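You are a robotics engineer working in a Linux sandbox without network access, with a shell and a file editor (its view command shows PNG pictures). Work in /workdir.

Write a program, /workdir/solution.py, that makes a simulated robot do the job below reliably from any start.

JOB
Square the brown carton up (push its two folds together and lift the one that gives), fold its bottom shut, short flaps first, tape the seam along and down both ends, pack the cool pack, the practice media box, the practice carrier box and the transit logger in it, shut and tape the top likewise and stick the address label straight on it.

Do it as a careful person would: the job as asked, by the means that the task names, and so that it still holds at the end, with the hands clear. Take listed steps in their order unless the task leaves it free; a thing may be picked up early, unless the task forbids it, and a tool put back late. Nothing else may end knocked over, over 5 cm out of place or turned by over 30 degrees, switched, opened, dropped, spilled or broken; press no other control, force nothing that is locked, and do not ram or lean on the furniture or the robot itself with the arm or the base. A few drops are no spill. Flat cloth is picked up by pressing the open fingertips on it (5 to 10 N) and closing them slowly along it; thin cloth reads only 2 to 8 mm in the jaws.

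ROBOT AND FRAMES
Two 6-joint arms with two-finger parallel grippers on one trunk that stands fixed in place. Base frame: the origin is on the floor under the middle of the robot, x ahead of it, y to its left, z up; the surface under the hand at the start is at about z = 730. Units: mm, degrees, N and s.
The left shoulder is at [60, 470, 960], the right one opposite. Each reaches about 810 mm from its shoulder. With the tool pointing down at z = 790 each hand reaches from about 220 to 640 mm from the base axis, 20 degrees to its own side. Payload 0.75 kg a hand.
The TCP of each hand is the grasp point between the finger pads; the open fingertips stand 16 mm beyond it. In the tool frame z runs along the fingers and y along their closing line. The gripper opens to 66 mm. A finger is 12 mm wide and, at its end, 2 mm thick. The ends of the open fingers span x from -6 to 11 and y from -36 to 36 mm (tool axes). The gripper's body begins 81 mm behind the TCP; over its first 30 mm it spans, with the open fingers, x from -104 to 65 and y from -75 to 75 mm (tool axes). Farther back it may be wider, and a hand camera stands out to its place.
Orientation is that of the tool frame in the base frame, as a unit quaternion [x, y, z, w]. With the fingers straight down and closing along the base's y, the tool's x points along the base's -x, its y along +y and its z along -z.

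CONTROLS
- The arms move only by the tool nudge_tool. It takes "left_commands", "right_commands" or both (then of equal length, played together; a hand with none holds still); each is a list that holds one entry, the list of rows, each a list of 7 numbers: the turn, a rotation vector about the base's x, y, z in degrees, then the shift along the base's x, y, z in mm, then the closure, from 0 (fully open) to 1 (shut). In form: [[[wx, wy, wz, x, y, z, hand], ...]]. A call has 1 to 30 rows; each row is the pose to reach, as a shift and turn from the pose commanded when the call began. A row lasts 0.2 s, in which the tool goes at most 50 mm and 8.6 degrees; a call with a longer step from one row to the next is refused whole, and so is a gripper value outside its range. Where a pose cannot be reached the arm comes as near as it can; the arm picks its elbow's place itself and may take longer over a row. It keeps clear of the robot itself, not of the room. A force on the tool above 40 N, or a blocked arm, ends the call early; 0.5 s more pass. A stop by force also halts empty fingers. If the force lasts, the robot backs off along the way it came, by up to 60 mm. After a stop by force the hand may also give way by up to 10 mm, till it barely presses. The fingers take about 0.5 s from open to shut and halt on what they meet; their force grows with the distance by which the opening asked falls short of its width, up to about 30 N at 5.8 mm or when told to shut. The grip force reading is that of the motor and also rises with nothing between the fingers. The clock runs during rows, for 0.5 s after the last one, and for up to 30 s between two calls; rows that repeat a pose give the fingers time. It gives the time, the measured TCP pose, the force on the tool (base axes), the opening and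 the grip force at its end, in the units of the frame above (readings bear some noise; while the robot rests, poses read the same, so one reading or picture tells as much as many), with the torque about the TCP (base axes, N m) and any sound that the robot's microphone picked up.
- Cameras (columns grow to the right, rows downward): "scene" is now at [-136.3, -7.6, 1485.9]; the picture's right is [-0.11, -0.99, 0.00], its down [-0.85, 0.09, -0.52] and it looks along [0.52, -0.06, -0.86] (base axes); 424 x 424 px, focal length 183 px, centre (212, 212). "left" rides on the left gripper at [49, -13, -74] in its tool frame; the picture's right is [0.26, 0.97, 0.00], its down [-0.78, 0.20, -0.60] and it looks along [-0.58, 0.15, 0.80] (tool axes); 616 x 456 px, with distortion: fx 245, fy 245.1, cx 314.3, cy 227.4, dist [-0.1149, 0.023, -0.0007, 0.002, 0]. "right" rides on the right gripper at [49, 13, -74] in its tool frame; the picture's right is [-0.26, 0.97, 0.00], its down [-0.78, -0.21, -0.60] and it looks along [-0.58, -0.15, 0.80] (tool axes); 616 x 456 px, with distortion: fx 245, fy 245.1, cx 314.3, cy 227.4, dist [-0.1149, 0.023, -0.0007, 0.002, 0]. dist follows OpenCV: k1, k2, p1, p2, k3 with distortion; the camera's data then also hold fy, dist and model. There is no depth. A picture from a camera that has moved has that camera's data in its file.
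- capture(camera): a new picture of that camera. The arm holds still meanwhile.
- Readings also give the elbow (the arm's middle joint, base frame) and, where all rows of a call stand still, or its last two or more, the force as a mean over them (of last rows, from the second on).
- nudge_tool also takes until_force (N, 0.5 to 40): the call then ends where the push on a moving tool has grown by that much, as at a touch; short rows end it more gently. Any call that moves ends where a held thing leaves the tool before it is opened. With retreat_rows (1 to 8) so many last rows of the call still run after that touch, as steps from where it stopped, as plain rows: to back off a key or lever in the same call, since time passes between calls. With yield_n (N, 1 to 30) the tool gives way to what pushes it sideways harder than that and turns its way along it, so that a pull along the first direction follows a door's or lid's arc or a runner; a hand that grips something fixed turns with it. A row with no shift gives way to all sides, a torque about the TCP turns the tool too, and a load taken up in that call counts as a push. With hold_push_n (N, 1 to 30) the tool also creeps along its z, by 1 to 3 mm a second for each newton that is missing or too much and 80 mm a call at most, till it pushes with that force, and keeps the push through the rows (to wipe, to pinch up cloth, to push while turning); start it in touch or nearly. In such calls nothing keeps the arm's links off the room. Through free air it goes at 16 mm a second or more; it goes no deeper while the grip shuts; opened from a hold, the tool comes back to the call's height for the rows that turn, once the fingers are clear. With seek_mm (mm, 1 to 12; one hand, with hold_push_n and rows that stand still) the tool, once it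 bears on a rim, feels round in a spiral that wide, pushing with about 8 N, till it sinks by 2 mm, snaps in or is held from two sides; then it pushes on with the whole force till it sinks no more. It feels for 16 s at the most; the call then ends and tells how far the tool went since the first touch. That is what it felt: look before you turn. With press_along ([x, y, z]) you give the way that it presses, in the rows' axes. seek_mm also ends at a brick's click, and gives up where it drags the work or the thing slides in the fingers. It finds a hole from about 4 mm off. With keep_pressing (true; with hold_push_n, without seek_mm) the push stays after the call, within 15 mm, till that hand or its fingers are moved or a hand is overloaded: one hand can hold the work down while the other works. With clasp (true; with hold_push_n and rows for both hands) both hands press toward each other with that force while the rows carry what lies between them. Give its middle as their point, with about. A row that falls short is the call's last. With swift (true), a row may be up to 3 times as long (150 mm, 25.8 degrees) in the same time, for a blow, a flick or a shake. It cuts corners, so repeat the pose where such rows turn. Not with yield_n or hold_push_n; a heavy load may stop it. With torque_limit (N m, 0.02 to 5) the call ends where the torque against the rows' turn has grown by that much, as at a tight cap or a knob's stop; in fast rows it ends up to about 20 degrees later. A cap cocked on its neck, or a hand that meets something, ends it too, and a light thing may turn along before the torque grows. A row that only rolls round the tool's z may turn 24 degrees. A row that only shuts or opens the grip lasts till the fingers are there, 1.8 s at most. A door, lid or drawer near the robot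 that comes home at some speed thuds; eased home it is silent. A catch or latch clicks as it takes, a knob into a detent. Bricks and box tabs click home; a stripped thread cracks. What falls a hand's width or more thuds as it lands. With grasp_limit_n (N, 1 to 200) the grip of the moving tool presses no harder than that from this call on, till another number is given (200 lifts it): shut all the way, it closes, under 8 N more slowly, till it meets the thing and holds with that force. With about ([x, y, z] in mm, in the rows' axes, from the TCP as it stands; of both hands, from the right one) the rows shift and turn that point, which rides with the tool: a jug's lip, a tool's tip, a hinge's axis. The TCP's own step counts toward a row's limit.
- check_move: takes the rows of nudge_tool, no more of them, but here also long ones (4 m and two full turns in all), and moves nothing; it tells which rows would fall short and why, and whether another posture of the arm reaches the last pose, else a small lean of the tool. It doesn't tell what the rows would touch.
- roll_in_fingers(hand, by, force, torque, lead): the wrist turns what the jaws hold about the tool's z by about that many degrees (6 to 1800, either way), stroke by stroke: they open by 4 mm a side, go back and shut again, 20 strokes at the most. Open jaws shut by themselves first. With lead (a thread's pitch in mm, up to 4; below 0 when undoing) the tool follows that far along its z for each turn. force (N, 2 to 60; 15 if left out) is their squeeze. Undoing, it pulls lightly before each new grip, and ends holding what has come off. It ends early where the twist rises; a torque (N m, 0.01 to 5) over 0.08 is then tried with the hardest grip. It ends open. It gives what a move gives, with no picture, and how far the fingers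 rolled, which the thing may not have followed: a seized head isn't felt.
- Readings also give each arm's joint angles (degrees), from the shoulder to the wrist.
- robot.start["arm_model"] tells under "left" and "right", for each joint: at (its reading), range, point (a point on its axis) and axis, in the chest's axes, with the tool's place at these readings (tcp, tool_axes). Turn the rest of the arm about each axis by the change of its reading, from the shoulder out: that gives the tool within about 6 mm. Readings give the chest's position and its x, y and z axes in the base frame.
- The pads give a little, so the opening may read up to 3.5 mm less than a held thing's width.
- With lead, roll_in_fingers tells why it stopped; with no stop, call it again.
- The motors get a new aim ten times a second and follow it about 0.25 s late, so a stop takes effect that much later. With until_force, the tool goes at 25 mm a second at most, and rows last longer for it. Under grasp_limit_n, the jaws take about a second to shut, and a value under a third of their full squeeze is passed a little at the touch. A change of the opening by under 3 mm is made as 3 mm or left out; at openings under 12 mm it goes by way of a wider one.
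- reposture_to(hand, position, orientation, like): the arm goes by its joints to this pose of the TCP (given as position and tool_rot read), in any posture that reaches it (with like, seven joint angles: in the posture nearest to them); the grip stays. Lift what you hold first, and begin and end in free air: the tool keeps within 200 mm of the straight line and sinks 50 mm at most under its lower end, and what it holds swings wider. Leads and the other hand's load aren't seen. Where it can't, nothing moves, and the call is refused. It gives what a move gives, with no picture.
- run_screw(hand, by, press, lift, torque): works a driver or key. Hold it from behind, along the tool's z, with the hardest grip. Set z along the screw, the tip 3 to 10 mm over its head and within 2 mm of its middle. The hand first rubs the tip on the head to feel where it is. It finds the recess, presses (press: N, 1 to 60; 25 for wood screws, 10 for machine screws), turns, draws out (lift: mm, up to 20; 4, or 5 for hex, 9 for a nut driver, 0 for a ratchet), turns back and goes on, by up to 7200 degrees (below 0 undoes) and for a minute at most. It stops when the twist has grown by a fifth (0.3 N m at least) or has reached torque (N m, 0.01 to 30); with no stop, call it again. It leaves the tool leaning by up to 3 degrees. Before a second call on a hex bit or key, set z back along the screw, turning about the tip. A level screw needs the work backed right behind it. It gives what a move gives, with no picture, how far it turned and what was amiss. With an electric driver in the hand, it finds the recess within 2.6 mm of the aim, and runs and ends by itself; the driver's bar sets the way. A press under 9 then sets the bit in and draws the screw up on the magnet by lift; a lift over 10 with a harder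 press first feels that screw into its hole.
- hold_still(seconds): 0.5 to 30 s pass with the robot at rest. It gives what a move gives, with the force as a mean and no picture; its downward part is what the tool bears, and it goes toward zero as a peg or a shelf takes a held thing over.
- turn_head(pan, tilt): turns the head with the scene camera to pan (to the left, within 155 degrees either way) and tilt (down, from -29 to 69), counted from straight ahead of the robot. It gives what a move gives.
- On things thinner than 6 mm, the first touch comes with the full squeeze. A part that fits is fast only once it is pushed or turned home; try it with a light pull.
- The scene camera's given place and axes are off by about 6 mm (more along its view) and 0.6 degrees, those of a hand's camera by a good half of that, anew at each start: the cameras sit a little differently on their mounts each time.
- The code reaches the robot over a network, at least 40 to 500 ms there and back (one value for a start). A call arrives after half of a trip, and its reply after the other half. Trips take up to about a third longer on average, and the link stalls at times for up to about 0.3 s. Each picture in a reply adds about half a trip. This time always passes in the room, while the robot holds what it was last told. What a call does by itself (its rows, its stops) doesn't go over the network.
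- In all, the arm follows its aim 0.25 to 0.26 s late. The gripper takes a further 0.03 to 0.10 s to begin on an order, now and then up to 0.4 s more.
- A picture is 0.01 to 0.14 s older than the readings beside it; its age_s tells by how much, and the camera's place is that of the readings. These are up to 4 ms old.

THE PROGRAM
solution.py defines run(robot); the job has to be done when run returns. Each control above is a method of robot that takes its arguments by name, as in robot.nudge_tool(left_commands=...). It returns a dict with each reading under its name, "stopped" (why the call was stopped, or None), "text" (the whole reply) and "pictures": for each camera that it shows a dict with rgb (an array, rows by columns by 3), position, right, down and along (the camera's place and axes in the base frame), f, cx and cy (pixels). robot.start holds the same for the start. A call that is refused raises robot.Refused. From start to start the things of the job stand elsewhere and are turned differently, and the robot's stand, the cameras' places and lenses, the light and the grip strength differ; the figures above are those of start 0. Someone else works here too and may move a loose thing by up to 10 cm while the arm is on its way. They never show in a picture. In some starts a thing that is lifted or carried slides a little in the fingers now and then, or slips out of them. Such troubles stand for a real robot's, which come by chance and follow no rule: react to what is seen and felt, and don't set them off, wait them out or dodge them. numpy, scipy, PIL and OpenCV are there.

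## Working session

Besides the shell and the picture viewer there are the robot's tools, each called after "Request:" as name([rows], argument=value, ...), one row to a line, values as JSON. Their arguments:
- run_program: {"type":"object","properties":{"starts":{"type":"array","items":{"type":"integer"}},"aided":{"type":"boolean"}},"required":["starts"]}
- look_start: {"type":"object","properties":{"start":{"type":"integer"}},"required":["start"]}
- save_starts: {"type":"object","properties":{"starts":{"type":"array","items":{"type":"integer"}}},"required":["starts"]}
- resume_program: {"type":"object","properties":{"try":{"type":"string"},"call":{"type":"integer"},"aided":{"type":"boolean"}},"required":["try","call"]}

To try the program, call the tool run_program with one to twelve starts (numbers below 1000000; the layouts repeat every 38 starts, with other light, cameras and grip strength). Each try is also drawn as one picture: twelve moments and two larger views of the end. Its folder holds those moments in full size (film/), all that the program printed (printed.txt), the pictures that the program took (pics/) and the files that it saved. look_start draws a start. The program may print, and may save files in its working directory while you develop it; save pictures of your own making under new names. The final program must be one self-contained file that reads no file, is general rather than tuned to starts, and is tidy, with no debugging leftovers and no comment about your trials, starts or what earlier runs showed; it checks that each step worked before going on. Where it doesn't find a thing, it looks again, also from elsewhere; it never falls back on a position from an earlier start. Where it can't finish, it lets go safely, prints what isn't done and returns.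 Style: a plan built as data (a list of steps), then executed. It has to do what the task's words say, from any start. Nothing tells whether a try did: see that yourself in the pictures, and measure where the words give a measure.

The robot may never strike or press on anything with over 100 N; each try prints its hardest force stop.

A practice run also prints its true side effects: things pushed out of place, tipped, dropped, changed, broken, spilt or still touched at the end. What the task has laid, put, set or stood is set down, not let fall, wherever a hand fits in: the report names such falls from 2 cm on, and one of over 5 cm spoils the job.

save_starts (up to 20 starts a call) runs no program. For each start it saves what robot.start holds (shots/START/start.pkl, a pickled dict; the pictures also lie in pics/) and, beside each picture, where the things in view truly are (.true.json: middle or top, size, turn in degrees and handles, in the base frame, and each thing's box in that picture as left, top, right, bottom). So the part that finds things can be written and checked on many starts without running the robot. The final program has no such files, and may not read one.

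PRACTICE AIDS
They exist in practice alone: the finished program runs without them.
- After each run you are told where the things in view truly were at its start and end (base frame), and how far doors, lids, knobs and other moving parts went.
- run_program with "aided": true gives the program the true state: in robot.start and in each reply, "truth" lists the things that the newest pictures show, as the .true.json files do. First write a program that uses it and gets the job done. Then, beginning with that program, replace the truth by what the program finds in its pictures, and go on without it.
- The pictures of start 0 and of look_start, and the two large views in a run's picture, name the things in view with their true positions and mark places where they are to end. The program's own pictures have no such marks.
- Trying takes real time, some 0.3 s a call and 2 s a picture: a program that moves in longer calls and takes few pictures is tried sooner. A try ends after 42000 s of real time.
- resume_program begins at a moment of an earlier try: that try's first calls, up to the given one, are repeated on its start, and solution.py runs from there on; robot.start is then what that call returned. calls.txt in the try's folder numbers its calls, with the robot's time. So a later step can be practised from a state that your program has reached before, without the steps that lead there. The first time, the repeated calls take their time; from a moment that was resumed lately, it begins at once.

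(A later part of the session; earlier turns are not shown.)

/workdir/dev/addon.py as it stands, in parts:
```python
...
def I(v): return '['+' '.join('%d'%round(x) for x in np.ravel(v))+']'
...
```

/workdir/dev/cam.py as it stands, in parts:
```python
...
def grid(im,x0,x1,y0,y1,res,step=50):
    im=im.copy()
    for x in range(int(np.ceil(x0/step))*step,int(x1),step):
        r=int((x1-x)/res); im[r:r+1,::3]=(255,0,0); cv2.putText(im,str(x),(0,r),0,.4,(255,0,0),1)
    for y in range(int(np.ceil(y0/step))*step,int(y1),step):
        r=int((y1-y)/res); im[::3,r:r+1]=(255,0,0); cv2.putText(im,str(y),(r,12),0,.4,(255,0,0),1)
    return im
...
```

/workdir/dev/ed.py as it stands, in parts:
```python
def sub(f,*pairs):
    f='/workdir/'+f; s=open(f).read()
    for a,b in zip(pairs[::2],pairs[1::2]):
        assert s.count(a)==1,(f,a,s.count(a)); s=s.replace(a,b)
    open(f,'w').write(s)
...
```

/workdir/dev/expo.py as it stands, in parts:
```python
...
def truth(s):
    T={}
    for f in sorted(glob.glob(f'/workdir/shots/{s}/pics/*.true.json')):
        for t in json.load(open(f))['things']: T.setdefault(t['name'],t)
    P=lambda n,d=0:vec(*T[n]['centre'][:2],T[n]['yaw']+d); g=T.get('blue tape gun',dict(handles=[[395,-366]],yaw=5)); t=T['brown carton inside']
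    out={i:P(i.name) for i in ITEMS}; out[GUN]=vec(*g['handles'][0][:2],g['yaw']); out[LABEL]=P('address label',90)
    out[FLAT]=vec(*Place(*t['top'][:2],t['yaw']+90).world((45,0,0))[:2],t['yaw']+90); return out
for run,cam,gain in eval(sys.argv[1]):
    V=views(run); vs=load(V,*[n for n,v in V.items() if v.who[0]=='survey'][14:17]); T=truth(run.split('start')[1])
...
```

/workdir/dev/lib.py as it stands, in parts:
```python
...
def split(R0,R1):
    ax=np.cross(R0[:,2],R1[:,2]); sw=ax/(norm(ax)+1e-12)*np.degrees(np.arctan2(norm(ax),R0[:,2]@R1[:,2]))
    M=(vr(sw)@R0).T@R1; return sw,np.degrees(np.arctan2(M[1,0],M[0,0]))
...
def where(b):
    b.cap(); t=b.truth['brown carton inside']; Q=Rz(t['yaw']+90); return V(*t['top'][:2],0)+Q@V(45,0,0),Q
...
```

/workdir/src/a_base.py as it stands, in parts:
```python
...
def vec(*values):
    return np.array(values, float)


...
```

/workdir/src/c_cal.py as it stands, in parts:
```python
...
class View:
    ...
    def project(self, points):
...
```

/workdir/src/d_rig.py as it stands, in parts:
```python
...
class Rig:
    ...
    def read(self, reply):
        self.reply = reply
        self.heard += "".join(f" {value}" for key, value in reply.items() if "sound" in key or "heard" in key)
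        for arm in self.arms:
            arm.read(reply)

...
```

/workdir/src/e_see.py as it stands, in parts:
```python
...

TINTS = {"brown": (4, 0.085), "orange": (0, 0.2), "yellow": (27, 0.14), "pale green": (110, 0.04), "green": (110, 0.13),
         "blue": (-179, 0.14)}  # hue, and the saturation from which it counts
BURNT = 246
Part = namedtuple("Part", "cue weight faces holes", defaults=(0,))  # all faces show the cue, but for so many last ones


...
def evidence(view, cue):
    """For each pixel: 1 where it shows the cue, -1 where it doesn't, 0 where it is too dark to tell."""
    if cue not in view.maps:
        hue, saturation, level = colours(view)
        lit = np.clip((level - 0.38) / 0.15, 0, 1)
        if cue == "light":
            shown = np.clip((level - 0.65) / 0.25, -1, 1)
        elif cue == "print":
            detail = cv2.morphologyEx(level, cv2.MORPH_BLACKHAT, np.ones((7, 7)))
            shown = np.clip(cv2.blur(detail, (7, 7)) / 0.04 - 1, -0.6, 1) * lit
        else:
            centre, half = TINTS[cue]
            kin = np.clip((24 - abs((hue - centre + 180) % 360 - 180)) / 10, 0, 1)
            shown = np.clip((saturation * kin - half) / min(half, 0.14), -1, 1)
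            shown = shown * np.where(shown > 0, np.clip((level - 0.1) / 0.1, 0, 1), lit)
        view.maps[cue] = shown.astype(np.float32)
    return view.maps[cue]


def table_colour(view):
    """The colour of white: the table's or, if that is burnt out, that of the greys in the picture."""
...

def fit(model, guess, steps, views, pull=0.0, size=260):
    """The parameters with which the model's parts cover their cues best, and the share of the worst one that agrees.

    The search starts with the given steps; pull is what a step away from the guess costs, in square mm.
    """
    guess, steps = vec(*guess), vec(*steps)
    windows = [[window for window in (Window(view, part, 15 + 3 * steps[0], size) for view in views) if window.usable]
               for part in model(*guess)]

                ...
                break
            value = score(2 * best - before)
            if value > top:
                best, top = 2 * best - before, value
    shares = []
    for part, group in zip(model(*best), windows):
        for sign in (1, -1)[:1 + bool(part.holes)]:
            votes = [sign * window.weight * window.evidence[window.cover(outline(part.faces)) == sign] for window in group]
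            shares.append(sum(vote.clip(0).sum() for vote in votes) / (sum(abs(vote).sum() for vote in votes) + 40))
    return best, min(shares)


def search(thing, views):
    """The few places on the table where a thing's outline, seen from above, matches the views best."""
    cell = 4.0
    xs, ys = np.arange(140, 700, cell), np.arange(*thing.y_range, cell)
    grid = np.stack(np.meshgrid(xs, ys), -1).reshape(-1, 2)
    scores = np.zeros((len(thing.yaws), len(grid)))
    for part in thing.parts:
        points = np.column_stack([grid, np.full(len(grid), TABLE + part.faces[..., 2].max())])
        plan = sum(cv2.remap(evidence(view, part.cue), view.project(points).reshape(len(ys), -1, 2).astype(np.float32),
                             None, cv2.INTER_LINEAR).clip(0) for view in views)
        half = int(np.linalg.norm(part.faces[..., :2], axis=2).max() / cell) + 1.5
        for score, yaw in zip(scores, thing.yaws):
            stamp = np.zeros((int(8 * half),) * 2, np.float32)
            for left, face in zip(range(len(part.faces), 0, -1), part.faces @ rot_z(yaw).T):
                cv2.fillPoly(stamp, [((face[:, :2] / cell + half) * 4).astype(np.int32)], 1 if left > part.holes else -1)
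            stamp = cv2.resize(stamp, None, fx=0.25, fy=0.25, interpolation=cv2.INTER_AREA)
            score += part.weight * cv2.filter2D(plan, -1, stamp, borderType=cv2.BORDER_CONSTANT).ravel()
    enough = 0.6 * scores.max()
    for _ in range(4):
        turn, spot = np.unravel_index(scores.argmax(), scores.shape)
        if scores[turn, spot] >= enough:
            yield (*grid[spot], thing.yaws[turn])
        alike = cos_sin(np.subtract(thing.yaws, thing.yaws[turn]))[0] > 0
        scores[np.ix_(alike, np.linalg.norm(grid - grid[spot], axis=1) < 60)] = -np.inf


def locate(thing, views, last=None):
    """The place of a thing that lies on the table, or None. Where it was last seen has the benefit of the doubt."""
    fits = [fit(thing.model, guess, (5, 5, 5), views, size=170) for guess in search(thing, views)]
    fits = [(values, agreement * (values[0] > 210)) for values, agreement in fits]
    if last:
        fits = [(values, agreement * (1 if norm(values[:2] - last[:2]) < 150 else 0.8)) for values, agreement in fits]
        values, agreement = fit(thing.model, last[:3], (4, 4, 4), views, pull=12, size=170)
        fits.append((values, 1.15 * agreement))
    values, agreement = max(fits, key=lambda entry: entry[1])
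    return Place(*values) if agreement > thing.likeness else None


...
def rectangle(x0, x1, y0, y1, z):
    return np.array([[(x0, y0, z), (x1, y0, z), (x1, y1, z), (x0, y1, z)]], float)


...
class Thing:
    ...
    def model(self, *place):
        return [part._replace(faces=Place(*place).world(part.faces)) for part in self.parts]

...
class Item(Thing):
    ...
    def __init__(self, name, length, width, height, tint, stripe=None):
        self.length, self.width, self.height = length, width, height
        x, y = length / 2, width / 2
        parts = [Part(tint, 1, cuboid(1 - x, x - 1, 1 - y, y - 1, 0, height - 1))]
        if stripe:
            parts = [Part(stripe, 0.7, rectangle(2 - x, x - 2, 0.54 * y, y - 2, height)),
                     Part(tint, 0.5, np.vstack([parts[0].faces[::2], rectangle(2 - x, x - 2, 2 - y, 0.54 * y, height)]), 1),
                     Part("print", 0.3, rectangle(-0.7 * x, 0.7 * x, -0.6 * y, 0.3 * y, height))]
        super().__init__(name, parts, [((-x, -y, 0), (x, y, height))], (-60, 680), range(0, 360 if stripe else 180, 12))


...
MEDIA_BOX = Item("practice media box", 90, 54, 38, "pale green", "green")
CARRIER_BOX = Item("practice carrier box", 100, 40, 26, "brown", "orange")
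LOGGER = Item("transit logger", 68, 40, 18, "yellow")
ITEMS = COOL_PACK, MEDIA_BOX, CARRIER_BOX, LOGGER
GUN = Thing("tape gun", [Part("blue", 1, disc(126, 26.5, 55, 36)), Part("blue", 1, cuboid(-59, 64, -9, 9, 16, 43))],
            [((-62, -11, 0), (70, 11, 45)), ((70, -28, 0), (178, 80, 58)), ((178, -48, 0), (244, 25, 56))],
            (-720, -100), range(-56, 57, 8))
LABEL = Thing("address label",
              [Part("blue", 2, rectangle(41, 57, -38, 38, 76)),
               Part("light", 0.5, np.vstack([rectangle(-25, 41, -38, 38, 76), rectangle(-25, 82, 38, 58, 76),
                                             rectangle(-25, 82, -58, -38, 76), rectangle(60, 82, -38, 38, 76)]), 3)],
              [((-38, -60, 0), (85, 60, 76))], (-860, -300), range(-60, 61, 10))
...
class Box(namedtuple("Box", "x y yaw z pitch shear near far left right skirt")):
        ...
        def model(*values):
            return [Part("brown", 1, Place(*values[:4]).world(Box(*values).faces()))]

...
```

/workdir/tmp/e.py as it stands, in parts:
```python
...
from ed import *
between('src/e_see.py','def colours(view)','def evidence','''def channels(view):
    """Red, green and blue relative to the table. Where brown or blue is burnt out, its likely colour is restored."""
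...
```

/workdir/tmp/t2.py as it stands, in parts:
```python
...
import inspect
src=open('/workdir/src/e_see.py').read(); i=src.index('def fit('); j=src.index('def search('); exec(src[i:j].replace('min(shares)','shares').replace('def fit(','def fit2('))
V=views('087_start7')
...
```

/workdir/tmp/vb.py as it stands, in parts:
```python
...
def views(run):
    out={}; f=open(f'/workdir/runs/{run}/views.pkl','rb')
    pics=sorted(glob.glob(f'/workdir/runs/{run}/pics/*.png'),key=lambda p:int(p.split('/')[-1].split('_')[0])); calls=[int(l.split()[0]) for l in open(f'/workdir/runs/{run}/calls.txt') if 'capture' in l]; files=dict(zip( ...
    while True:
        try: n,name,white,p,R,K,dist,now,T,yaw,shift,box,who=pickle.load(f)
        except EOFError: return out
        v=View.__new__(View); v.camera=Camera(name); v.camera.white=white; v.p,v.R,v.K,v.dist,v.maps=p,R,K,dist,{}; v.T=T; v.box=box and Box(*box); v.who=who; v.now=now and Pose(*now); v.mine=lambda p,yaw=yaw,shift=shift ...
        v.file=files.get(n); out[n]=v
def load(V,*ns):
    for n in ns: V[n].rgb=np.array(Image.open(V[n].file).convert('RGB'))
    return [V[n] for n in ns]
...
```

View /workdir/tmp/m.png

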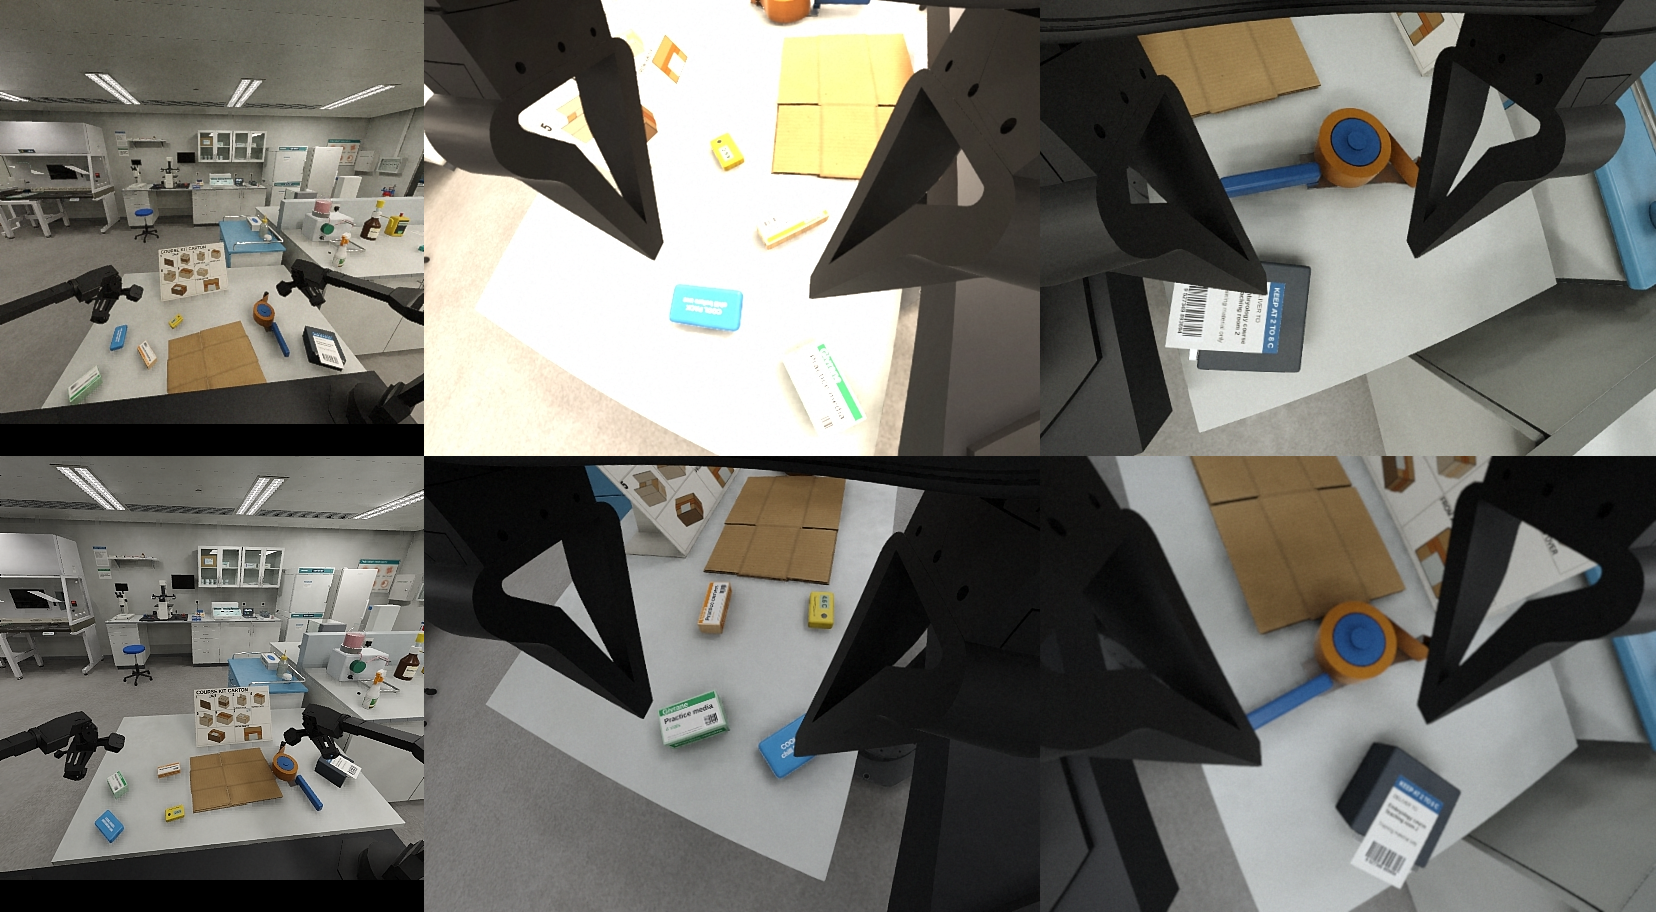

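```bash
cd /workdir && python3 - <<'EOF'
exec(open('dev/ed.py').read())
import inspect
print(open('dev/ed.py').read())
EOF
cat > dev/shares.py <<'EOF'
src=open('/workdir/dev/expo.py').read().split('for run,cam')[0]; exec(src)
import re
t=open('/workdir/src/e_see.py').read(); f=t[t.index('def fit('):t.index('def search')]; exec(re.sub(r'return best, .*','return best, shares',f).replace('def fit(','def fit2('))
for run,cam,gain in eval(sys.argv[1]):
    V=views(run); vs=load(V,*[n for n,v in V.items() if v.who[0]=='survey'][14:17]); T=truth(run.split('start')[1])
    for v in vs:
        if v.camera.name in cam: v.rgb=(v.rgb*(gain*170/table_colour(v).mean())).clip(0,255).astype(np.uint8)
        v.camera.white=table_colour(v)
    print(run,cam,gain)
    for t in (LABEL,MEDIA_BOX,CARRIER_BOX,LOGGER):
        use=[vs[0],vs[2 if t in(GUN,LABEL) else 1]]; out=[]
        for g in search(t,use):
            p,s=fit2(t.model,g,(5,5,5),use,size=170); d=p-T[t]; d[2]=(d[2]+180)%360-180; out.append(I(d)+I(vec(*s)*100))
        print('  ',t.name[-11:],*out,flush=True)
EOF
python3 - <<'EOF'
exec(open('/workdir/dev/ed.py').read())
sub('e_see.py','''TINTS = {"brown": (4, 0.085), "orange": (0, 0.2), "yellow": (27, 0.14), "pale green": (110, 0.04), "green": (110, 0.13),
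         "blue": (-179, 0.14)}  # hue, and the saturation from which it counts''','''TINTS = {"brown": (4, 0.085), "pale orange": (4, 0.085), "orange": (0, 0.2), "yellow": (27, 0.14), "pale green": (110, 0.04),
         "green": (110, 0.13), "blue": (-179, 0.14)}  # hue, and the saturation from which it counts''',
'''            kin = np.clip((24 - abs((hue - centre + 180) % 360 - 180)) / 10, 0, 1)
''','''            if "orange" in cue:
                hue = np.where(burnt[..., 0], hue - np.clip(hue, 0, 30), hue)
            if "pale" in cue:
                lit = lit * ~burnt[..., 1]
            kin = np.clip((24 - abs((hue - centre + 180) % 360 - 180)) / 10, 0, 1)
''',
'''        lit = np.clip((level - 0.38) / 0.15, 0, 1)
''','''        lit, burnt = np.clip((level - 0.38) / 0.15, 0, 1), view.rgb > BURNT
''',
'''100, 40, 26, "brown", "orange")''','''100, 40, 26, "pale orange", "orange")''')
EOF
python3 dev/shares.py "[('091_start8','-',1),('091_start14','-',1),('091_start3','-',1),('091_start3','leftright',1.9),('090_start6','scene',1.9),('087_start7','-',1)]"
```

```text
def sub(f,*pairs):
    f='/workdir/'+f; s=open(f).read()
    for a,b in zip(pairs[::2],pairs[1::2]):
        assert s.count(a)==1,(f,a,s.count(a)); s=s.replace(a,b)
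    open(f,'w').write(s)
def between(f,a,b,new):
    f='/workdir/'+f; s=open(f).read(); assert s.count(a)==1,(a,s.count(a)); i=s.index(a); j=s.index(b,i+1) if b else len(s)
    open(f,'w').write(s[:i]+new+s[j:])

091_start8 - 1
   dress label [-7 12 -2][56 83 88] [175 108 88][80 67 59] [148 203 -25][79 73 46] [412 -82 -72][0 90 71]
   e media box [-4 9 0][24 28 99 18] [402 -475 177][0 0 94 54] [390 -448 -4][0 0 95 57] [-36 -15 -179][23 27 98 3]
   carrier box [296 -274 -89][24 42 87 15] [290 -146 -83][34 45 90 10] [326 -251 99][35 35 88 7] [109 -112 -89][29 49 92 14]
   nsit logger [-10 12 177][49] [-10 11 -3][49]
091_start14 - 1
   dress label [-9 12 2][85 98 90] [2 200 24][84 84 44]
   e media box [0 13 -3][55 92 96 70] [22 -24 173][42 48 98 3]
   carrier box [-24 21 178][22 52 83 77] [-43 207 -53][0 0 98 91] [-44 211 124][0 0 98 91] [-205 -140 -5][6 58 90 15]
   nsit logger [-10 34 -2][71] [-9 33 180][70]
091_start3 - 1
   dress label [96 92 82][76 81 77] [15 -8 3][88 96 85] [-52 181 -83][5 82 79] [315 15 80][0 79 60]
   e media box [1 14 0][56 90 98 70] [42 1 179][50 65 98 2]
   carrier box [-8 14 178][41 63 95 70] [-42 30 -2][56 28 95 5]
   nsit logger [2 17 0][86] [3 17 0][86]
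091_start3 leftright 1.9
   dress label [76 106 60][83 64 51] [37 168 -6][74 39 53] [-73 188 -134][57 54 69] [15 -7 2][61 95 85]
   e media box [1 15 0][43 77 98 36] [41 4 -180][45 48 98 0]
   carrier box [-5 22 177][49 62 96 20] [-42 28 0][63 28 95 6]
   nsit logger [1 18 0][78] [2 18 2][78]
090_start6 scene 1.9
   dress label [3 -5 1][90 99 94] [179 123 88][85 79 65] [152 232 -59][85 22 73] [135 180 11][87 8 61]
   e media box [5 1 -1][46 74 97 64] [7 44 176][41 61 97 9] [78 -184 -140][0 0 98 82] [79 -172 17][0 0 98 77]
   carrier box [-4 4 179][34 54 94 67] [3 0 -1][44 86 96 73] [192 -94 -16][5 10 91 30]
   nsit logger [-4 4 -89][59]
087_start7 - 1
   dress label [3 -7 4][74 99 89] [68 123 54][83 64 53]
   e media box [20 18 -3][34 69 98 61] [160 -207 135][0 0 97 70] [135 -198 -50][0 0 97 72]
   carrier box [4 31 175][42 77 91 71] [103 -39 137][37 42 87 20] [6 24 -3][15 86 90 70] [-158 244 -8][0 0 98 91]
   nsit logger [29 20 177][82] [29 20 -3][82]Traceback (most recent call last):
  File "<stdin>", line 2, in <module>
  File "<string>", line 2, in sub
FileNotFoundError: [Errno 2] No such file or directory: '/workdir/e_see.py'
```

```bash
cd /workdir && python3 - <<'EOF'
exec(open('/workdir/dev/ed.py').read())
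sub('src/e_see.py','''TINTS = {"brown": (4, 0.085), "orange": (0, 0.2), "yellow": (27, 0.14), "pale green": (110, 0.04), "green": (110, 0.13),
         "blue": (-179, 0.14)}  # hue, and the saturation from which it counts''','''TINTS = {"brown": (4, 0.085), "pale orange": (4, 0.085), "orange": (0, 0.2), "yellow": (27, 0.14), "pale green": (110, 0.04),
         "green": (110, 0.13), "blue": (-179, 0.14)}  # hue, and the saturation from which it counts''',
'''            kin = np.clip((24 - abs((hue - centre + 180) % 360 - 180)) / 10, 0, 1)
''','''            if "orange" in cue:
                hue = np.where(burnt[..., 0], hue - np.clip(hue, 0, 30), hue)
            if "pale" in cue:
                lit = lit * ~burnt[..., 1]
            kin = np.clip((24 - abs((hue - centre + 180) % 360 - 180)) / 10, 0, 1)
''',
'''        lit = np.clip((level - 0.38) / 0.15, 0, 1)
''','''        lit, burnt = np.clip((level - 0.38) / 0.15, 0, 1), view.rgb > BURNT
''',
'''100, 40, 26, "brown", "orange")''','''100, 40, 26, "pale orange", "orange")''')
EOF
cat > tmp/e2.py <<'EOF'
src=open('/workdir/dev/expo.py').read().split('for run,cam')[0]; exec(src)
A=np.array([[truth(s)[i] for i in ITEMS] for s in range(20)]).reshape(-1,3); print(A.min(0),A.max(0))
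rows=[]
for run in ('091_start8','091_start14','091_start3','087_start7'):
    V=views(run); vs=load(V,*[n for n,v in V.items() if v.who[0]=='survey'][14:17]); T=truth(run.split('start')[1]); row=[]
    for v in vs[:2]:
        v.camera.white=table_colour(v)
        for t in (CARRIER_BOX,MEDIA_BOX):
            c=v.project(vec(*T[t][:2]+(0,15),750)[None])[0]; r=24 if v.camera.name=='scene' else 60
            crop=lambda im:cv2.resize(cv2.getRectSubPix(im,(2*r,2*r),tuple(c)),(200,200),interpolation=cv2.INTER_NEAREST)
            row+=[crop(v.rgb),crop((np.dstack([evidence(v,p.cue) for p in t.parts])*127+127).astype(np.uint8))]
    rows.append(np.hstack(row))
Image.fromarray(np.vstack(rows)).save('/workdir/tmp/m.png')
EOF
python3 tmp/e2.py
```

```text
[ 261.   77. -179.] [633. 517. 180.]
```

View /workdir/tmp/m.png

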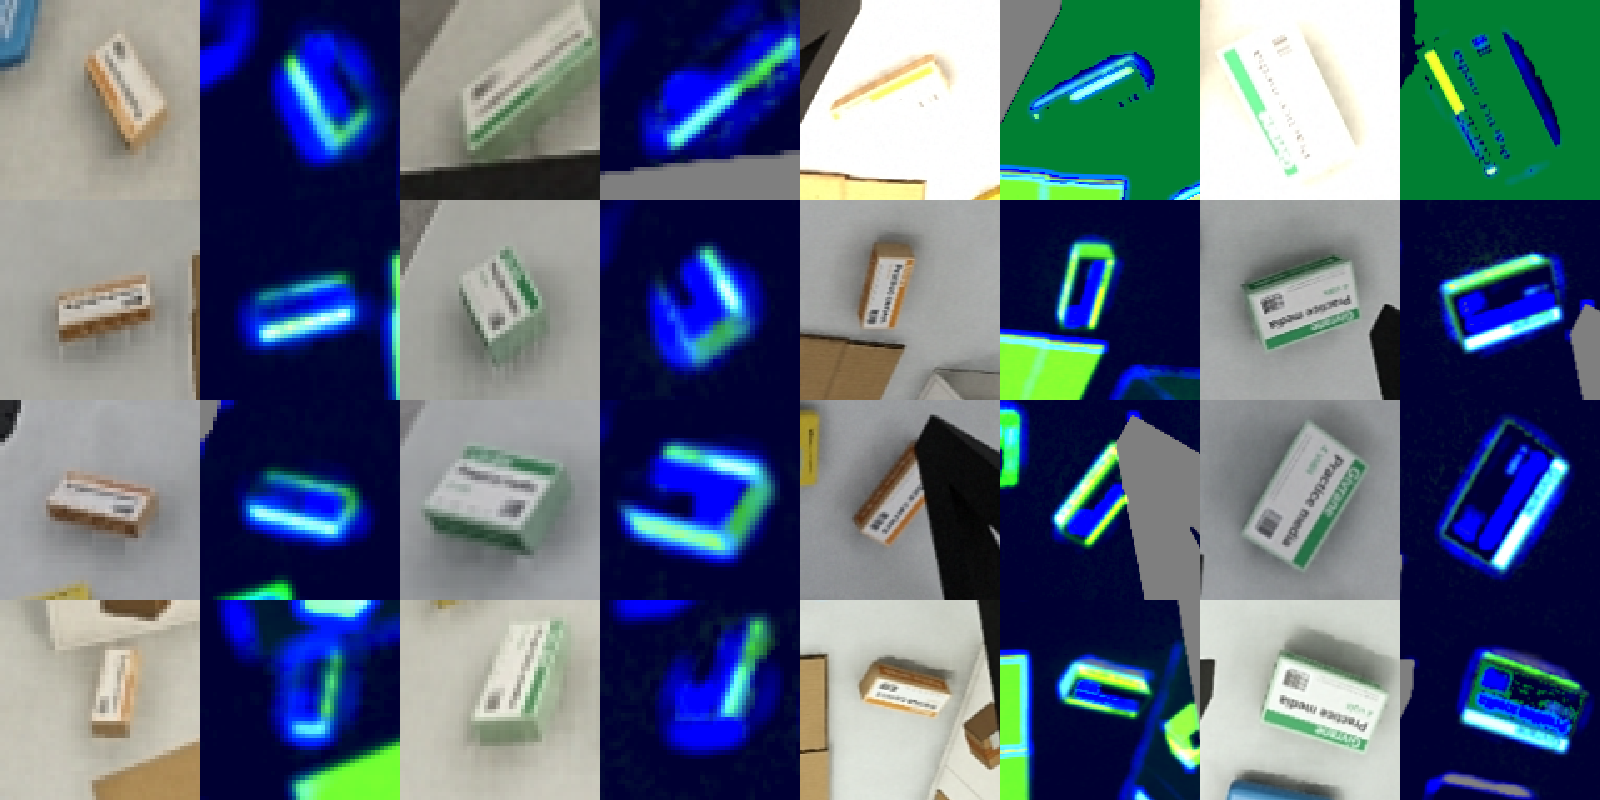

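```bash
cd /workdir && python3 - <<'EOF'
exec(open('/workdir/dev/ed.py').read())
sub('src/e_see.py','''Part = namedtuple("Part", "cue weight faces holes", defaults=(0,))  # all faces show the cue, but for so many last ones
''','''# A part's faces show its cue, but for so many last ones, the holes. Print or blur may hide all but the share that is due.
Part = namedtuple("Part", "cue weight faces holes due", defaults=(0, 1.0))
''',
'''            shown = np.clip(cv2.blur(detail, (7, 7)) / 0.04 - 1, -0.6, 1) * lit
''','''            shown = np.clip(cv2.blur(detail, (7, 7)) / 0.04 - 1, np.where(burnt[..., 1], -0.1, -0.6), 1) * lit
''',
'''            shares.append(sum(vote.clip(0).sum() for vote in votes) / (sum(abs(vote).sum() for vote in votes) + 40))
''','''            shares.append(sum(vote.clip(0).sum() for vote in votes) / (part.due * sum(abs(vote).sum() for vote in votes) + 40))
''',
'''np.arange(140, 700, cell), np.arange(*thing.y_range, cell)''','''np.arange(140, 720, cell), np.arange(*thing.y_range, cell)''',
'''    enough = 0.6 * scores.max()
''','''    scores[:, ~in_reach(grid[:, 0])] = 0
    enough = 0.6 * scores.max()
''',
'''def search(thing, views):''','''def in_reach(x):
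    return (210 < x) & (x < 675)


def search(thing, views):''',
'''agreement * (values[0] > 210))''','''agreement * in_reach(values[0]) * (abs(values[2] - thing.yaws).min() < 15))''',
'''y - 2, height)),
                     Part(tint''','''y - 2, height), due=0.45),
                     Part(tint''',
'''[Part("blue", 2, rectangle(41, 57, -38, 38, 76)),''','''[Part("blue", 2, rectangle(41, 57, -38, 38, 76), due=0.7), Part("print", 0.5, rectangle(-48, -30, -24, 24, 76), due=0.7),''')
EOF
grep -n "CARRIER_BOX =" src/e_see.py; python3 dev/shares.py "[('091_start8','-',1),('091_start14','-',1),('091_start3','-',1),('091_start3','leftright',1.9),('090_start6','scene',1.9),('087_start7','-',1)]"
```

```text
232:CARRIER_BOX = Item("practice carrier box", 100, 40, 26, "pale orange", "orange")
091_start8 - 1
   dress label [-6 12 -2][81 127 83 87] [175 108 88][113 0 67 59] [148 203 -25][112 46 73 46] [412 -82 -72][0 2 89 72]
   e media box [-2 14 10][46 53 94 41] [398 -483 -138][0 0 92 53] [398 -484 50][0 0 92 51] [-50 3 180][48 56 96 1]
   carrier box [308 -284 -80][58 69 31 47] [345 -158 -42][48 78 39 23] [112 -116 -93][61 67 41 35] [59 -135 54][7 92 53 31]
   nsit logger [-10 12 177][49] [-10 11 -3][49]
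091_start14 - 1
   dress label [-9 12 2][121 115 98 90] [9 195 39][118 3 90 42]
   e media box [0 13 -3][109 92 96 70] [22 -24 173][85 48 98 3]
   carrier box [-24 21 178][42 52 83 77] [-43 207 -53][0 0 98 91] [-44 211 124][0 0 98 91] [-205 -140 -5][10 58 90 15]
   nsit logger [-10 34 -2][71] [-9 33 180][70]
091_start3 - 1
   dress label [15 -8 2][124 130 96 86] [93 85 78][97 5 83 77] [166 206 -46][0 23 97 68] [-43 142 -78][136 10 80 73]
   e media box [1 14 0][114 90 98 70] [42 1 179][102 65 98 2]
   carrier box [-8 14 178][79 63 95 70] [-42 30 -2][109 28 95 5]
   nsit logger [2 17 0][86] [3 17 0][86]
091_start3 leftright 1.9
   dress label [78 105 62][118 1 65 50] [15 -7 2][87 72 95 85] [34 167 -4][102 2 40 55] [-53 180 -75][6 25 82 71]
   e media box [1 14 0][95 93 93 64] [41 3 180][95 73 91 1]
   carrier box [-9 15 179][104 63 81 48] [-40 30 1][149 68 82 11]
   nsit logger [1 18 0][78] [2 18 2][78]
090_start6 scene 1.9
   dress label [3 -4 0][127 129 99 94] [178 123 88][121 0 79 65] [162 230 -64][127 4 21 67]
   e media box [4 2 -2][95 89 96 67] [7 44 176][84 80 96 10] [78 -184 -140][0 0 97 82] [73 -176 32][0 0 97 82]
   carrier box [-4 4 179][66 57 93 68] [3 0 -1][86 92 94 75] [192 -100 -14][8 11 88 32]
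   nsit logger [-4 4 -89][59]
087_start7 - 1
   dress label [3 -7 3][102 130 99 90] [68 123 54][118 9 64 53]
   e media box [18 18 -2][70 69 97 63] [205 -217 135][0 0 96 48] [195 -225 -46][0 0 96 48] [296 -278 -42][0 0 95 47]
   carrier box [111 -48 137][74 45 87 16] [4 31 175][78 77 90 71] [8 23 -4][26 83 90 71] [-163 239 4][0 0 97 91]
   nsit logger [29 20 177][82] [29 20 -3][82]
```

```bash
cd /workdir && python3 - <<'EOF'
exec(open('/workdir/dev/ed.py').read())
sub('src/e_see.py','''    scores = np.zeros((len(thing.yaws), len(grid)))
''','''    scores = np.ones((len(thing.yaws), 1)) * in_reach(grid[:, 0])
''',
'''            score += part.weight * cv2.filter2D(plan, -1, stamp, borderType=cv2.BORDER_CONSTANT).ravel()
    scores[:, ~in_reach(grid[:, 0])] = 0
    enough = 0.6 * scores.max()
    for _ in range(4):''','''            match = cv2.filter2D(plan, -1, stamp / stamp.clip(0).sum(), borderType=cv2.BORDER_CONSTANT).ravel()
            score *= (0.1 + match.clip(0, 1)) ** (1 / len(thing.parts))
    enough = 0.6 * scores.max()
    for _ in range(5):''')
EOF
time python3 dev/shares.py "[('091_start8','-',1),('091_start14','-',1),('091_start3','-',1),('091_start3','leftright',1.9),('090_start6','scene',1.9),('087_start7','-',1)]"
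```

```text
091_start8 - 1
   dress label [-7 11 -2][81 127 84 86] [73 89 113][124 6 87 70] [266 170 0][0 42 83 67]
   e media box [-5 11 -1][51 50 92 44] [-38 -12 -175][49 56 94 8]
   carrier box [308 -284 -80][58 69 31 47] [291 -148 -77][62 63 52 21] [112 -116 -93][61 67 41 35] [326 -252 102][68 64 42 14] [131 -51 92][58 58 80 46]
   nsit logger [-10 12 177][49] [-10 11 -3][49]
091_start14 - 1
   dress label [-9 13 3][118 114 97 91] [5 195 32][119 4 88 41]
   e media box [0 13 -3][109 92 96 70] [22 -23 174][93 48 98 3]
   carrier box [-24 21 178][42 52 83 77] [-57 26 -4][54 35 95 2] [-205 -151 -6][13 59 92 13] [-95 -29 -101][41 21 91 26]
   nsit logger [-10 34 -4][72] [-9 33 180][70]
091_start3 - 1
   dress label [15 -8 3][124 130 96 85] [-26 45 100][131 91 73 67] [97 91 84][107 1 81 77] [-58 155 12][10 62 87 63] [167 202 -40][0 13 95 70]
   e media box [2 16 -1][113 89 98 69] [-10 8 -179][1 22 96 66]
   carrier box [-5 22 178][74 68 95 65] [-41 31 0][135 29 94 6] [-12 4 178][80 53 95 69]
   nsit logger [3 17 1][86] [3 17 1][86]
091_start3 leftright 1.9
   dress label [15 -7 2][86 72 95 85] [98 93 86][108 2 86 66] [182 192 -10][0 19 69 72] [-44 159 15][6 28 85 59] [-22 46 100][136 49 68 60]
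   e media box [1 15 0][96 93 93 64] [-11 6 178][1 30 87 66]
   carrier box [-7 20 178][103 63 82 43] [-41 29 -2][134 68 86 10]
   nsit logger [2 17 1][78] [2 18 0][78]
090_start6 scene 1.9
   dress label [3 -5 1][127 129 99 94]
   e media box [4 2 -2][95 89 96 67] [7 44 176][84 80 96 10]
   carrier box [-4 4 179][66 57 93 68] [3 0 -1][83 92 95 74] [198 -135 46][57 41 87 21] [-14 -48 172][35 55 86 60]
   nsit logger [-4 4 -89][59]
087_start7 - 1
   dress label [3 -7 4][103 130 99 89] [92 107 86][108 3 88 59] [167 197 -26][0 4 91 63]
   e media box [18 18 -2][70 69 97 63]
   carrier box [107 -42 137][75 45 86 18] [5 31 176][85 75 89 69] [4 67 -7][121 29 81 34]
   nsit logger [29 19 -2][82] [29 19 178][82]
real	0m8.066s
user	0m8.150s
sys	0m0.094s
```

```bash
cd /workdir && cat > tmp/e2.py <<'EOF'
src=open('/workdir/dev/shares.py').read().split('\nfor run,cam')[0]; exec(src)
rows=[]
for run,off in (('091_start8',(-7,12,0)),('091_start14',(-10,25,0)),('091_start3',(0,15,0))):
    V=views(run); vs=load(V,*[n for n,v in V.items() if v.who[0]=='survey'][14:17]); T=truth(run.split('start')[1]); row=[]
    t=CARRIER_BOX
    for v in vs: v.camera.white=table_colour(v)
    F=[fit2(t.model,T[t]+off+(0,0,k),(5,5,5),vs[:2],size=170) for k in (0,180)]; print(T[t],[(I(p-T[t]),I(vec(*s)*100)) for p,s in F],vs[1].camera.white)
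    for v in vs[:2]:
            c=v.project(vec(*T[t][:2]+(0,15),750)[None])[0].round(); r=20 if v.camera.name=='scene' else 50
            def crop(im):
                im=cv2.resize(im[int(c[1])-r:int(c[1])+r,int(c[0])-r:int(c[0])+r],(400,400),interpolation=cv2.INTER_NEAREST)
                for (p,s),col in zip(F,[(255,0,0),(255,0,255)]):
                    for f in t.model(*p)[1].faces: cv2.polylines(im,[((v.project(f)+.5-c+r)*200/r).astype(np.int32)],True,col,1)
                return im
            row+=[crop(v.rgb),crop((np.dstack([evidence(v,p.cue) for p in t.parts])*127+127).astype(np.uint8))]
    if '8' in run[-1]: print(v.rgb[int(c[1])-22:int(c[1])+5:2,int(c[0])].tolist())
    rows.append(np.hstack(row))
Image.fromarray(np.vstack(rows)).save('/workdir/tmp/m.png')
EOF
python3 tmp/e2.py
```

```text
[345. 239.  42.] [('[-3 12 -1]', '[24 63 54 43]'), ('[-7 13 178]', '[0 43 38 67]')] [328.  301.9 269.6]
[[250, 235, 210], [242, 208, 169], [240, 190, 129], [238, 199, 136], [255, 255, 198], [252, 251, 140], [254, 254, 108], [255, 255, 179], [255, 255, 249], [255, 255, 254], [255, 255, 253], [255, 255, 252], [253, 254, 254], [255, 255, 255]]
[512. 125. -79.] [('[-18 19 -5]', '[69 75 88 76]'), ('[-25 20 176]', '[49 48 86 75]')] [166. 168. 167.]
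[ 549.  256. -108.] [('[0 12 0]', '[77 88 94 73]'), ('[-6 20 176]', '[93 65 93 66]')] [149. 152. 155.]
```

View /workdir/tmp/m.png

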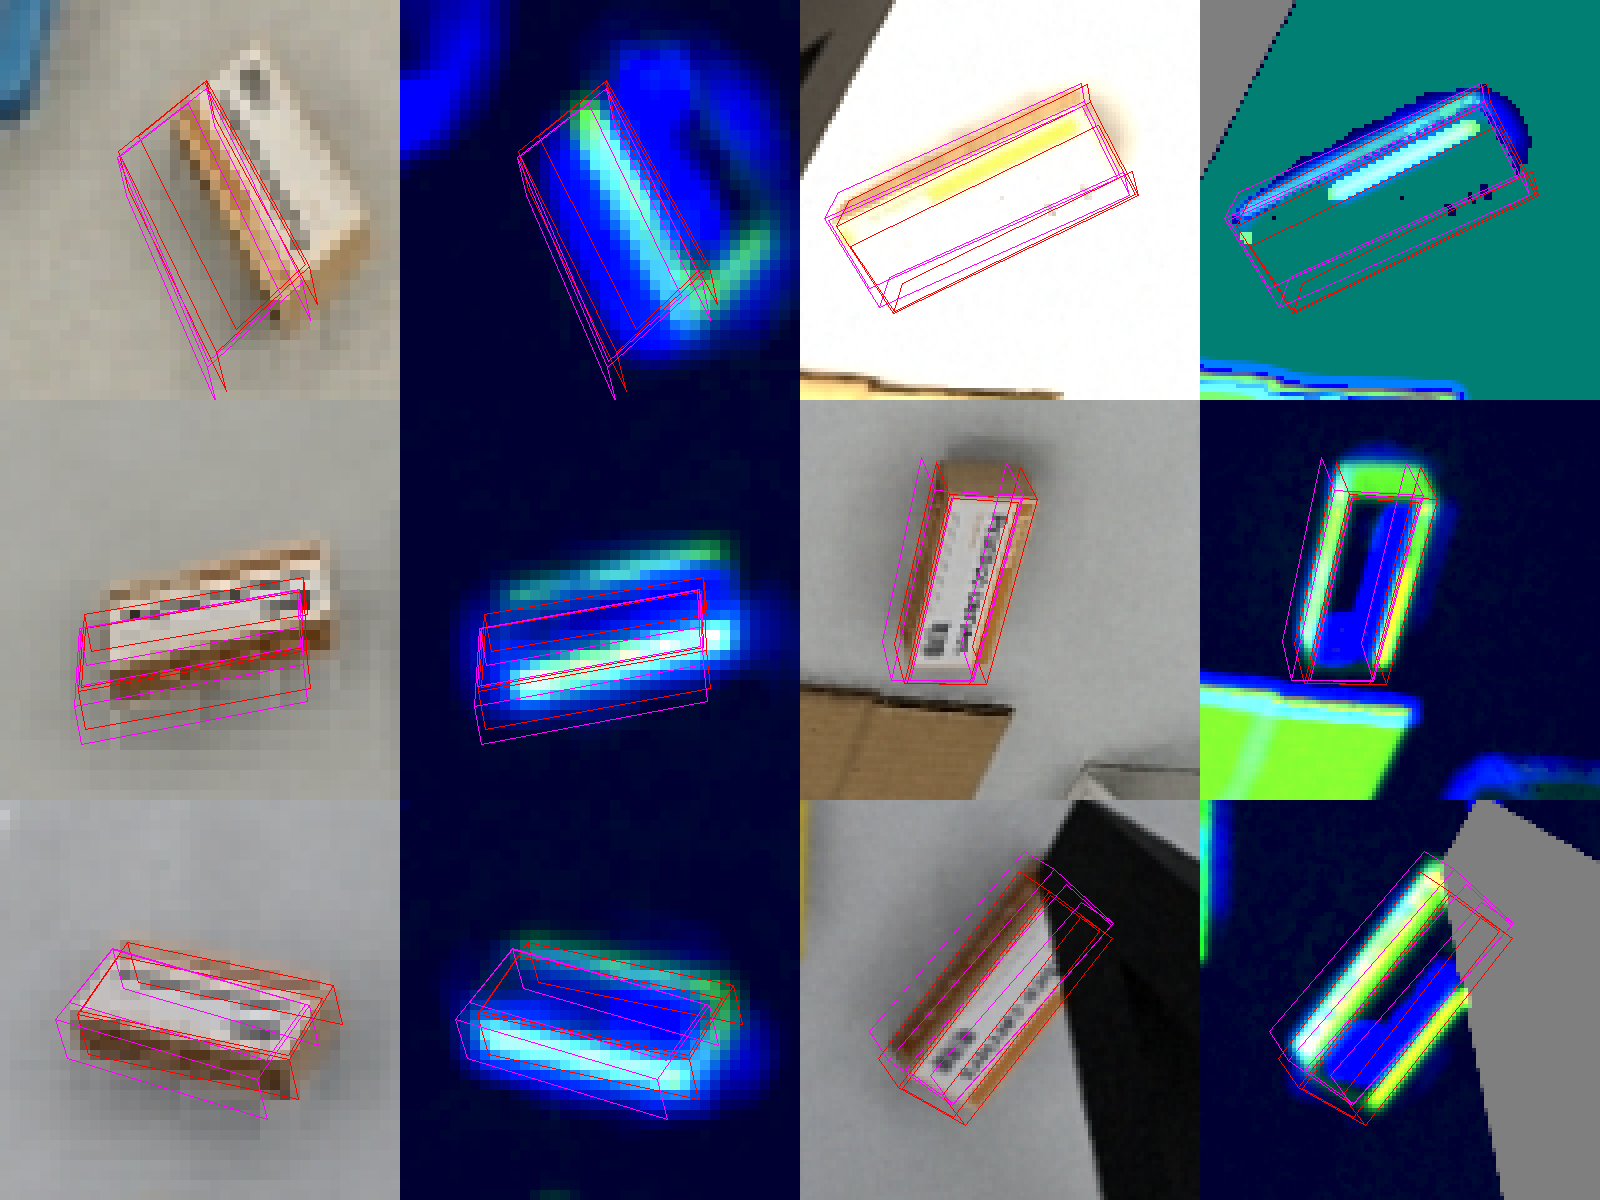

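```bash
cd /workdir && grep -H "^frame" runs/*/log.txt | cut -c1-330; ls runs/091_start14; head -30 runs/091_start14/calls.txt | cut -c1-150
```

```text
runs/083_start3/log.txt:frame -0.5682486302700572 [-0.2 -0.1  0. ] flat carton[420 -18 0][0 1] tape gun[353 -425 9][2 2] dress label[370 -536 -1][1 3] cool pack[370 172 -20][2 2] e media box[369 389 253][2 1] carrier box[542 240 74][-10 -10] nsit logger[437 273 -74][3 1]
runs/083_start6/log.txt:frame -0.0815098553143003 [-2.2  0.2  0. ] flat carton[352 -46 20][0 -1] tape gun[348 -395 8][2 1] dress label[285 -542 -5][-1 1] cool pack[337 165 -5][-1 2] e media box[368 317 -1][0 0] carrier box[464 160 265][-1 -1] nsit logger[531 328 -9][1 -1]
runs/084_start3/log.txt:frame -0.6056803004736492 [2.2 1.7 0. ] flat carton[420 -18 0][-2 -1] tape gun[354 -426 9][1 0] dress label[371 -537 -1][0 0] cool pack[372 172 160][1 0] e media box[370 390 253][0 1] carrier box[554 251 251][0 -1] nsit logger[437 273 -73][0 0]
runs/084_start6/log.txt:frame -0.038310473022642164 [-2.6 -0.2  0. ] flat carton[351 -47 20][-1 -1] tape gun[348 -396 8][2 0] dress label[285 -542 -6][-1 1] cool pack[337 166 176][-1 2] e media box[368 317 -2][0 -1] carrier box[464 160 265][-1 0] nsit logger[530 328 -8][1 -1]
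runs/085_start3/log.txt:frame -0.49075911928641835 [ 0.2 -0.4  0. ] flat carton[420 -18 0][0 1] tape gun[354 -425 9][3 2] dress label[371 -536 -1][0 3] cool pack[371 172 -19][2 1] e media box[369 390 254][3 2] carrier box[541 241 72][-10 -10] nsit logger[437 273 -74][3 1]
runs/085_start6/log.txt:frame -0.0011091820405845251 [-2.8 -0.1  0. ] flat carton[351 -46 20][0 -1] tape gun[348 -396 7][2 0] dress label[285 -542 -6][-1 1] cool pack[337 165 -5][0 1] e media box[367 317 -1][0 -1] carrier box[464 161 264][0 0] nsit logger[530 329 -8][1 -1]
runs/086_start14/log.txt:frame -0.3443536708092605 [ 4.7 -2.4  0. ] flat carton[467 -90 4][0 -3] tape gun[352 -452 10][2 3] dress label[425 -644 36][-2 2] cool pack[315 308 50][-1 0] e media box[464 327 218][0 0] carrier box[518 119 280][1 -1] nsit logger[336 79 -79][0 -1]
runs/086_start3/log.txt:frame -0.4011247261086206 [0.6 1.1 0. ] flat carton[420 -18 0][-1 -1] tape gun[354 -426 9][2 0] dress label[371 -537 0][-1 0] cool pack[370 172 -20][2 0] e media box[369 391 253][2 0] carrier box[545 255 70][-6 1] nsit logger[437 274 107][3 0]
runs/086_start7/log.txt:frame -0.014434741991073372 [ 2.5 -0.1  0. ] flat carton[375 -46 18][1 -3] tape gun[371 -397 2][0 -1] dress label[382 -542 -2][-2 0] cool pack[381 202 2][0 0] e media box[384 318 180][0 -2] carrier box[563 84 -5][0 8] nsit logger[509 420 -50][0 -2]
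runs/087_start14/log.txt:frame -0.3855109976094851 [ 4.5 -1.2  0. ] flat carton[467 -89 4][0 -3] tape gun[353 -451 10][3 2] dress label[424 -642 35][-2 3] cool pack[315 309 232][-1 0] e media box[465 328 218][0 0] carrier box[518 119 280][0 -1] nsit logger[336 80 -79][0 -1]
runs/087_start3/log.txt:frame -0.4256838010558843 [0.9 0.4 0. ] flat carton[420 -18 0][-1 -1] tape gun[355 -426 9][2 0] dress label[371 -537 -1][-1 1] cool pack[371 172 161][2 0] e media box[369 390 252][2 1] carrier box[545 251 69][-7 -1] nsit logger[437 273 107][2 0]
runs/087_start7/log.txt:frame 0.07000269063711312 [ 2.1 -0.9  0. ] flat carton[375 -46 18][1 -2] tape gun[371 -398 2][0 -1] dress label[382 -542 -1][-2 -1] cool pack[381 202 184][1 0] e media box[381 318 180][-2 -2] carrier box[563 84 -5][1 7] nsit logger[508 420 -51][1 -1]
runs/088_start14/log.txt:frame -0.41225000023474 [ 4.7 -1.1  0. ] flat carton[467 -88 4][0 -2] tape gun[352 -452 10][2 1] dress label[425 -642 35][-1 3] cool pack[315 308 51][-2 0] e media box[466 328 217][1 0] carrier box[519 118 280][1 -2] nsit logger[336 80 -80][0 -1]
runs/088_start3/log.txt:frame -0.5050740808696492 [-0.  -0.8  0. ] flat carton[420 -18 0][0 2] tape gun[354 -426 9][2 2] dress label[371 -536 -1][0 3] cool pack[372 171 161][3 1] e media box[369 389 253][2 1] carrier box[540 239 72][-11 -11] nsit logger[437 273 106][3 2]
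runs/090_start14/log.txt:frame -0.40511136766185163 [ 4.  -1.4  0. ] flat carton[464 -89 4][-2 -3] tape gun[352 -452 10][3 2] dress label[424 -642 35][-1 3] cool pack[315 309 50][-1 0] e media box[465 328 218][1 1] carrier box[518 118 279][1 -2] nsit logger[336 79 -80][0 -1]
runs/090_start3/log.txt:frame -0.5857733114273206 [2.3 1.2 0. ] flat carton[421 -18 -1][-1 0] tape gun[355 -425 9][2 1] dress label[371 -536 0][0 1] cool pack[371 172 -19][0 0] e media box[369 390 253][0 0] carrier box[553 249 251][-1 -3] nsit logger[438 273 106][0 0]
runs/090_start6/log.txt:frame -0.059805959644259304 [-2.3  0.   0. ] flat carton[352 -46 19][0 -1] tape gun[348 -396 8][2 0] dress label[285 -542 -6][-1 1] cool pack[337 165 -5][-1 2] e media box[368 317 -2][0 0] carrier box[464 160 265][-1 0] nsit logger[530 328 172][0 -1]
runs/091_start14/log.txt:frame -0.3846141306447874 [ 4.3 -1.4  0. ] flat carton[466 -90 4][-1 -4] tape gun[352 -452 10][3 1] dress label[425 -643 35][-1 2] cool pack[315 310 51][-1 1] e media box[465 328 218][0 0] carrier box[518 119 280][0 -1] nsit logger[336 79 -80][0 -1]
runs/091_start3/log.txt:frame -0.3870541543695115 [1.2 0.7 0. ] flat carton[421 -19 -1][0 -2] tape gun[355 -425 9][2 0] dress label[371 -536 -1][-1 1] cool pack[371 172 -18][2 0] e media box[369 390 253][2 0] carrier box[546 255 71][-6 2] nsit logger[437 273 -73][2 -1]
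calls.txt
ck1.pkl
film
film.png
log.txt
pics
printed.txt
solution.py
views.pkl
1 0.2 s capture
2 0.6 s capture
3 4.0 s nudge_tool
4 4.3 s capture
5 4.7 s capture
6 10.3 s nudge_tool
7 10.6 s capture
8 11.0 s capture
9 14.2 s nudge_tool
10 14.5 s capture
11 14.9 s capture
12 18.3 s nudge_tool
13 18.6 s capture
14 19.0 s capture
15 22.0 s nudge_tool
16 22.3 s capture
17 22.7 s capture
18 25.9 s nudge_tool
19 26.2 s capture
20 26.6 s capture
21 28.3 s turn_head
22 33.3 s nudge_tool
23 33.8 s capture
24 34.2 s capture
25 34.6 s capture
26 46.0 s hold_still
27 52.8 s nudge_tool
28 54.7 s nudge_tool
29 55.0 s capture
30 55.4 s capture
```

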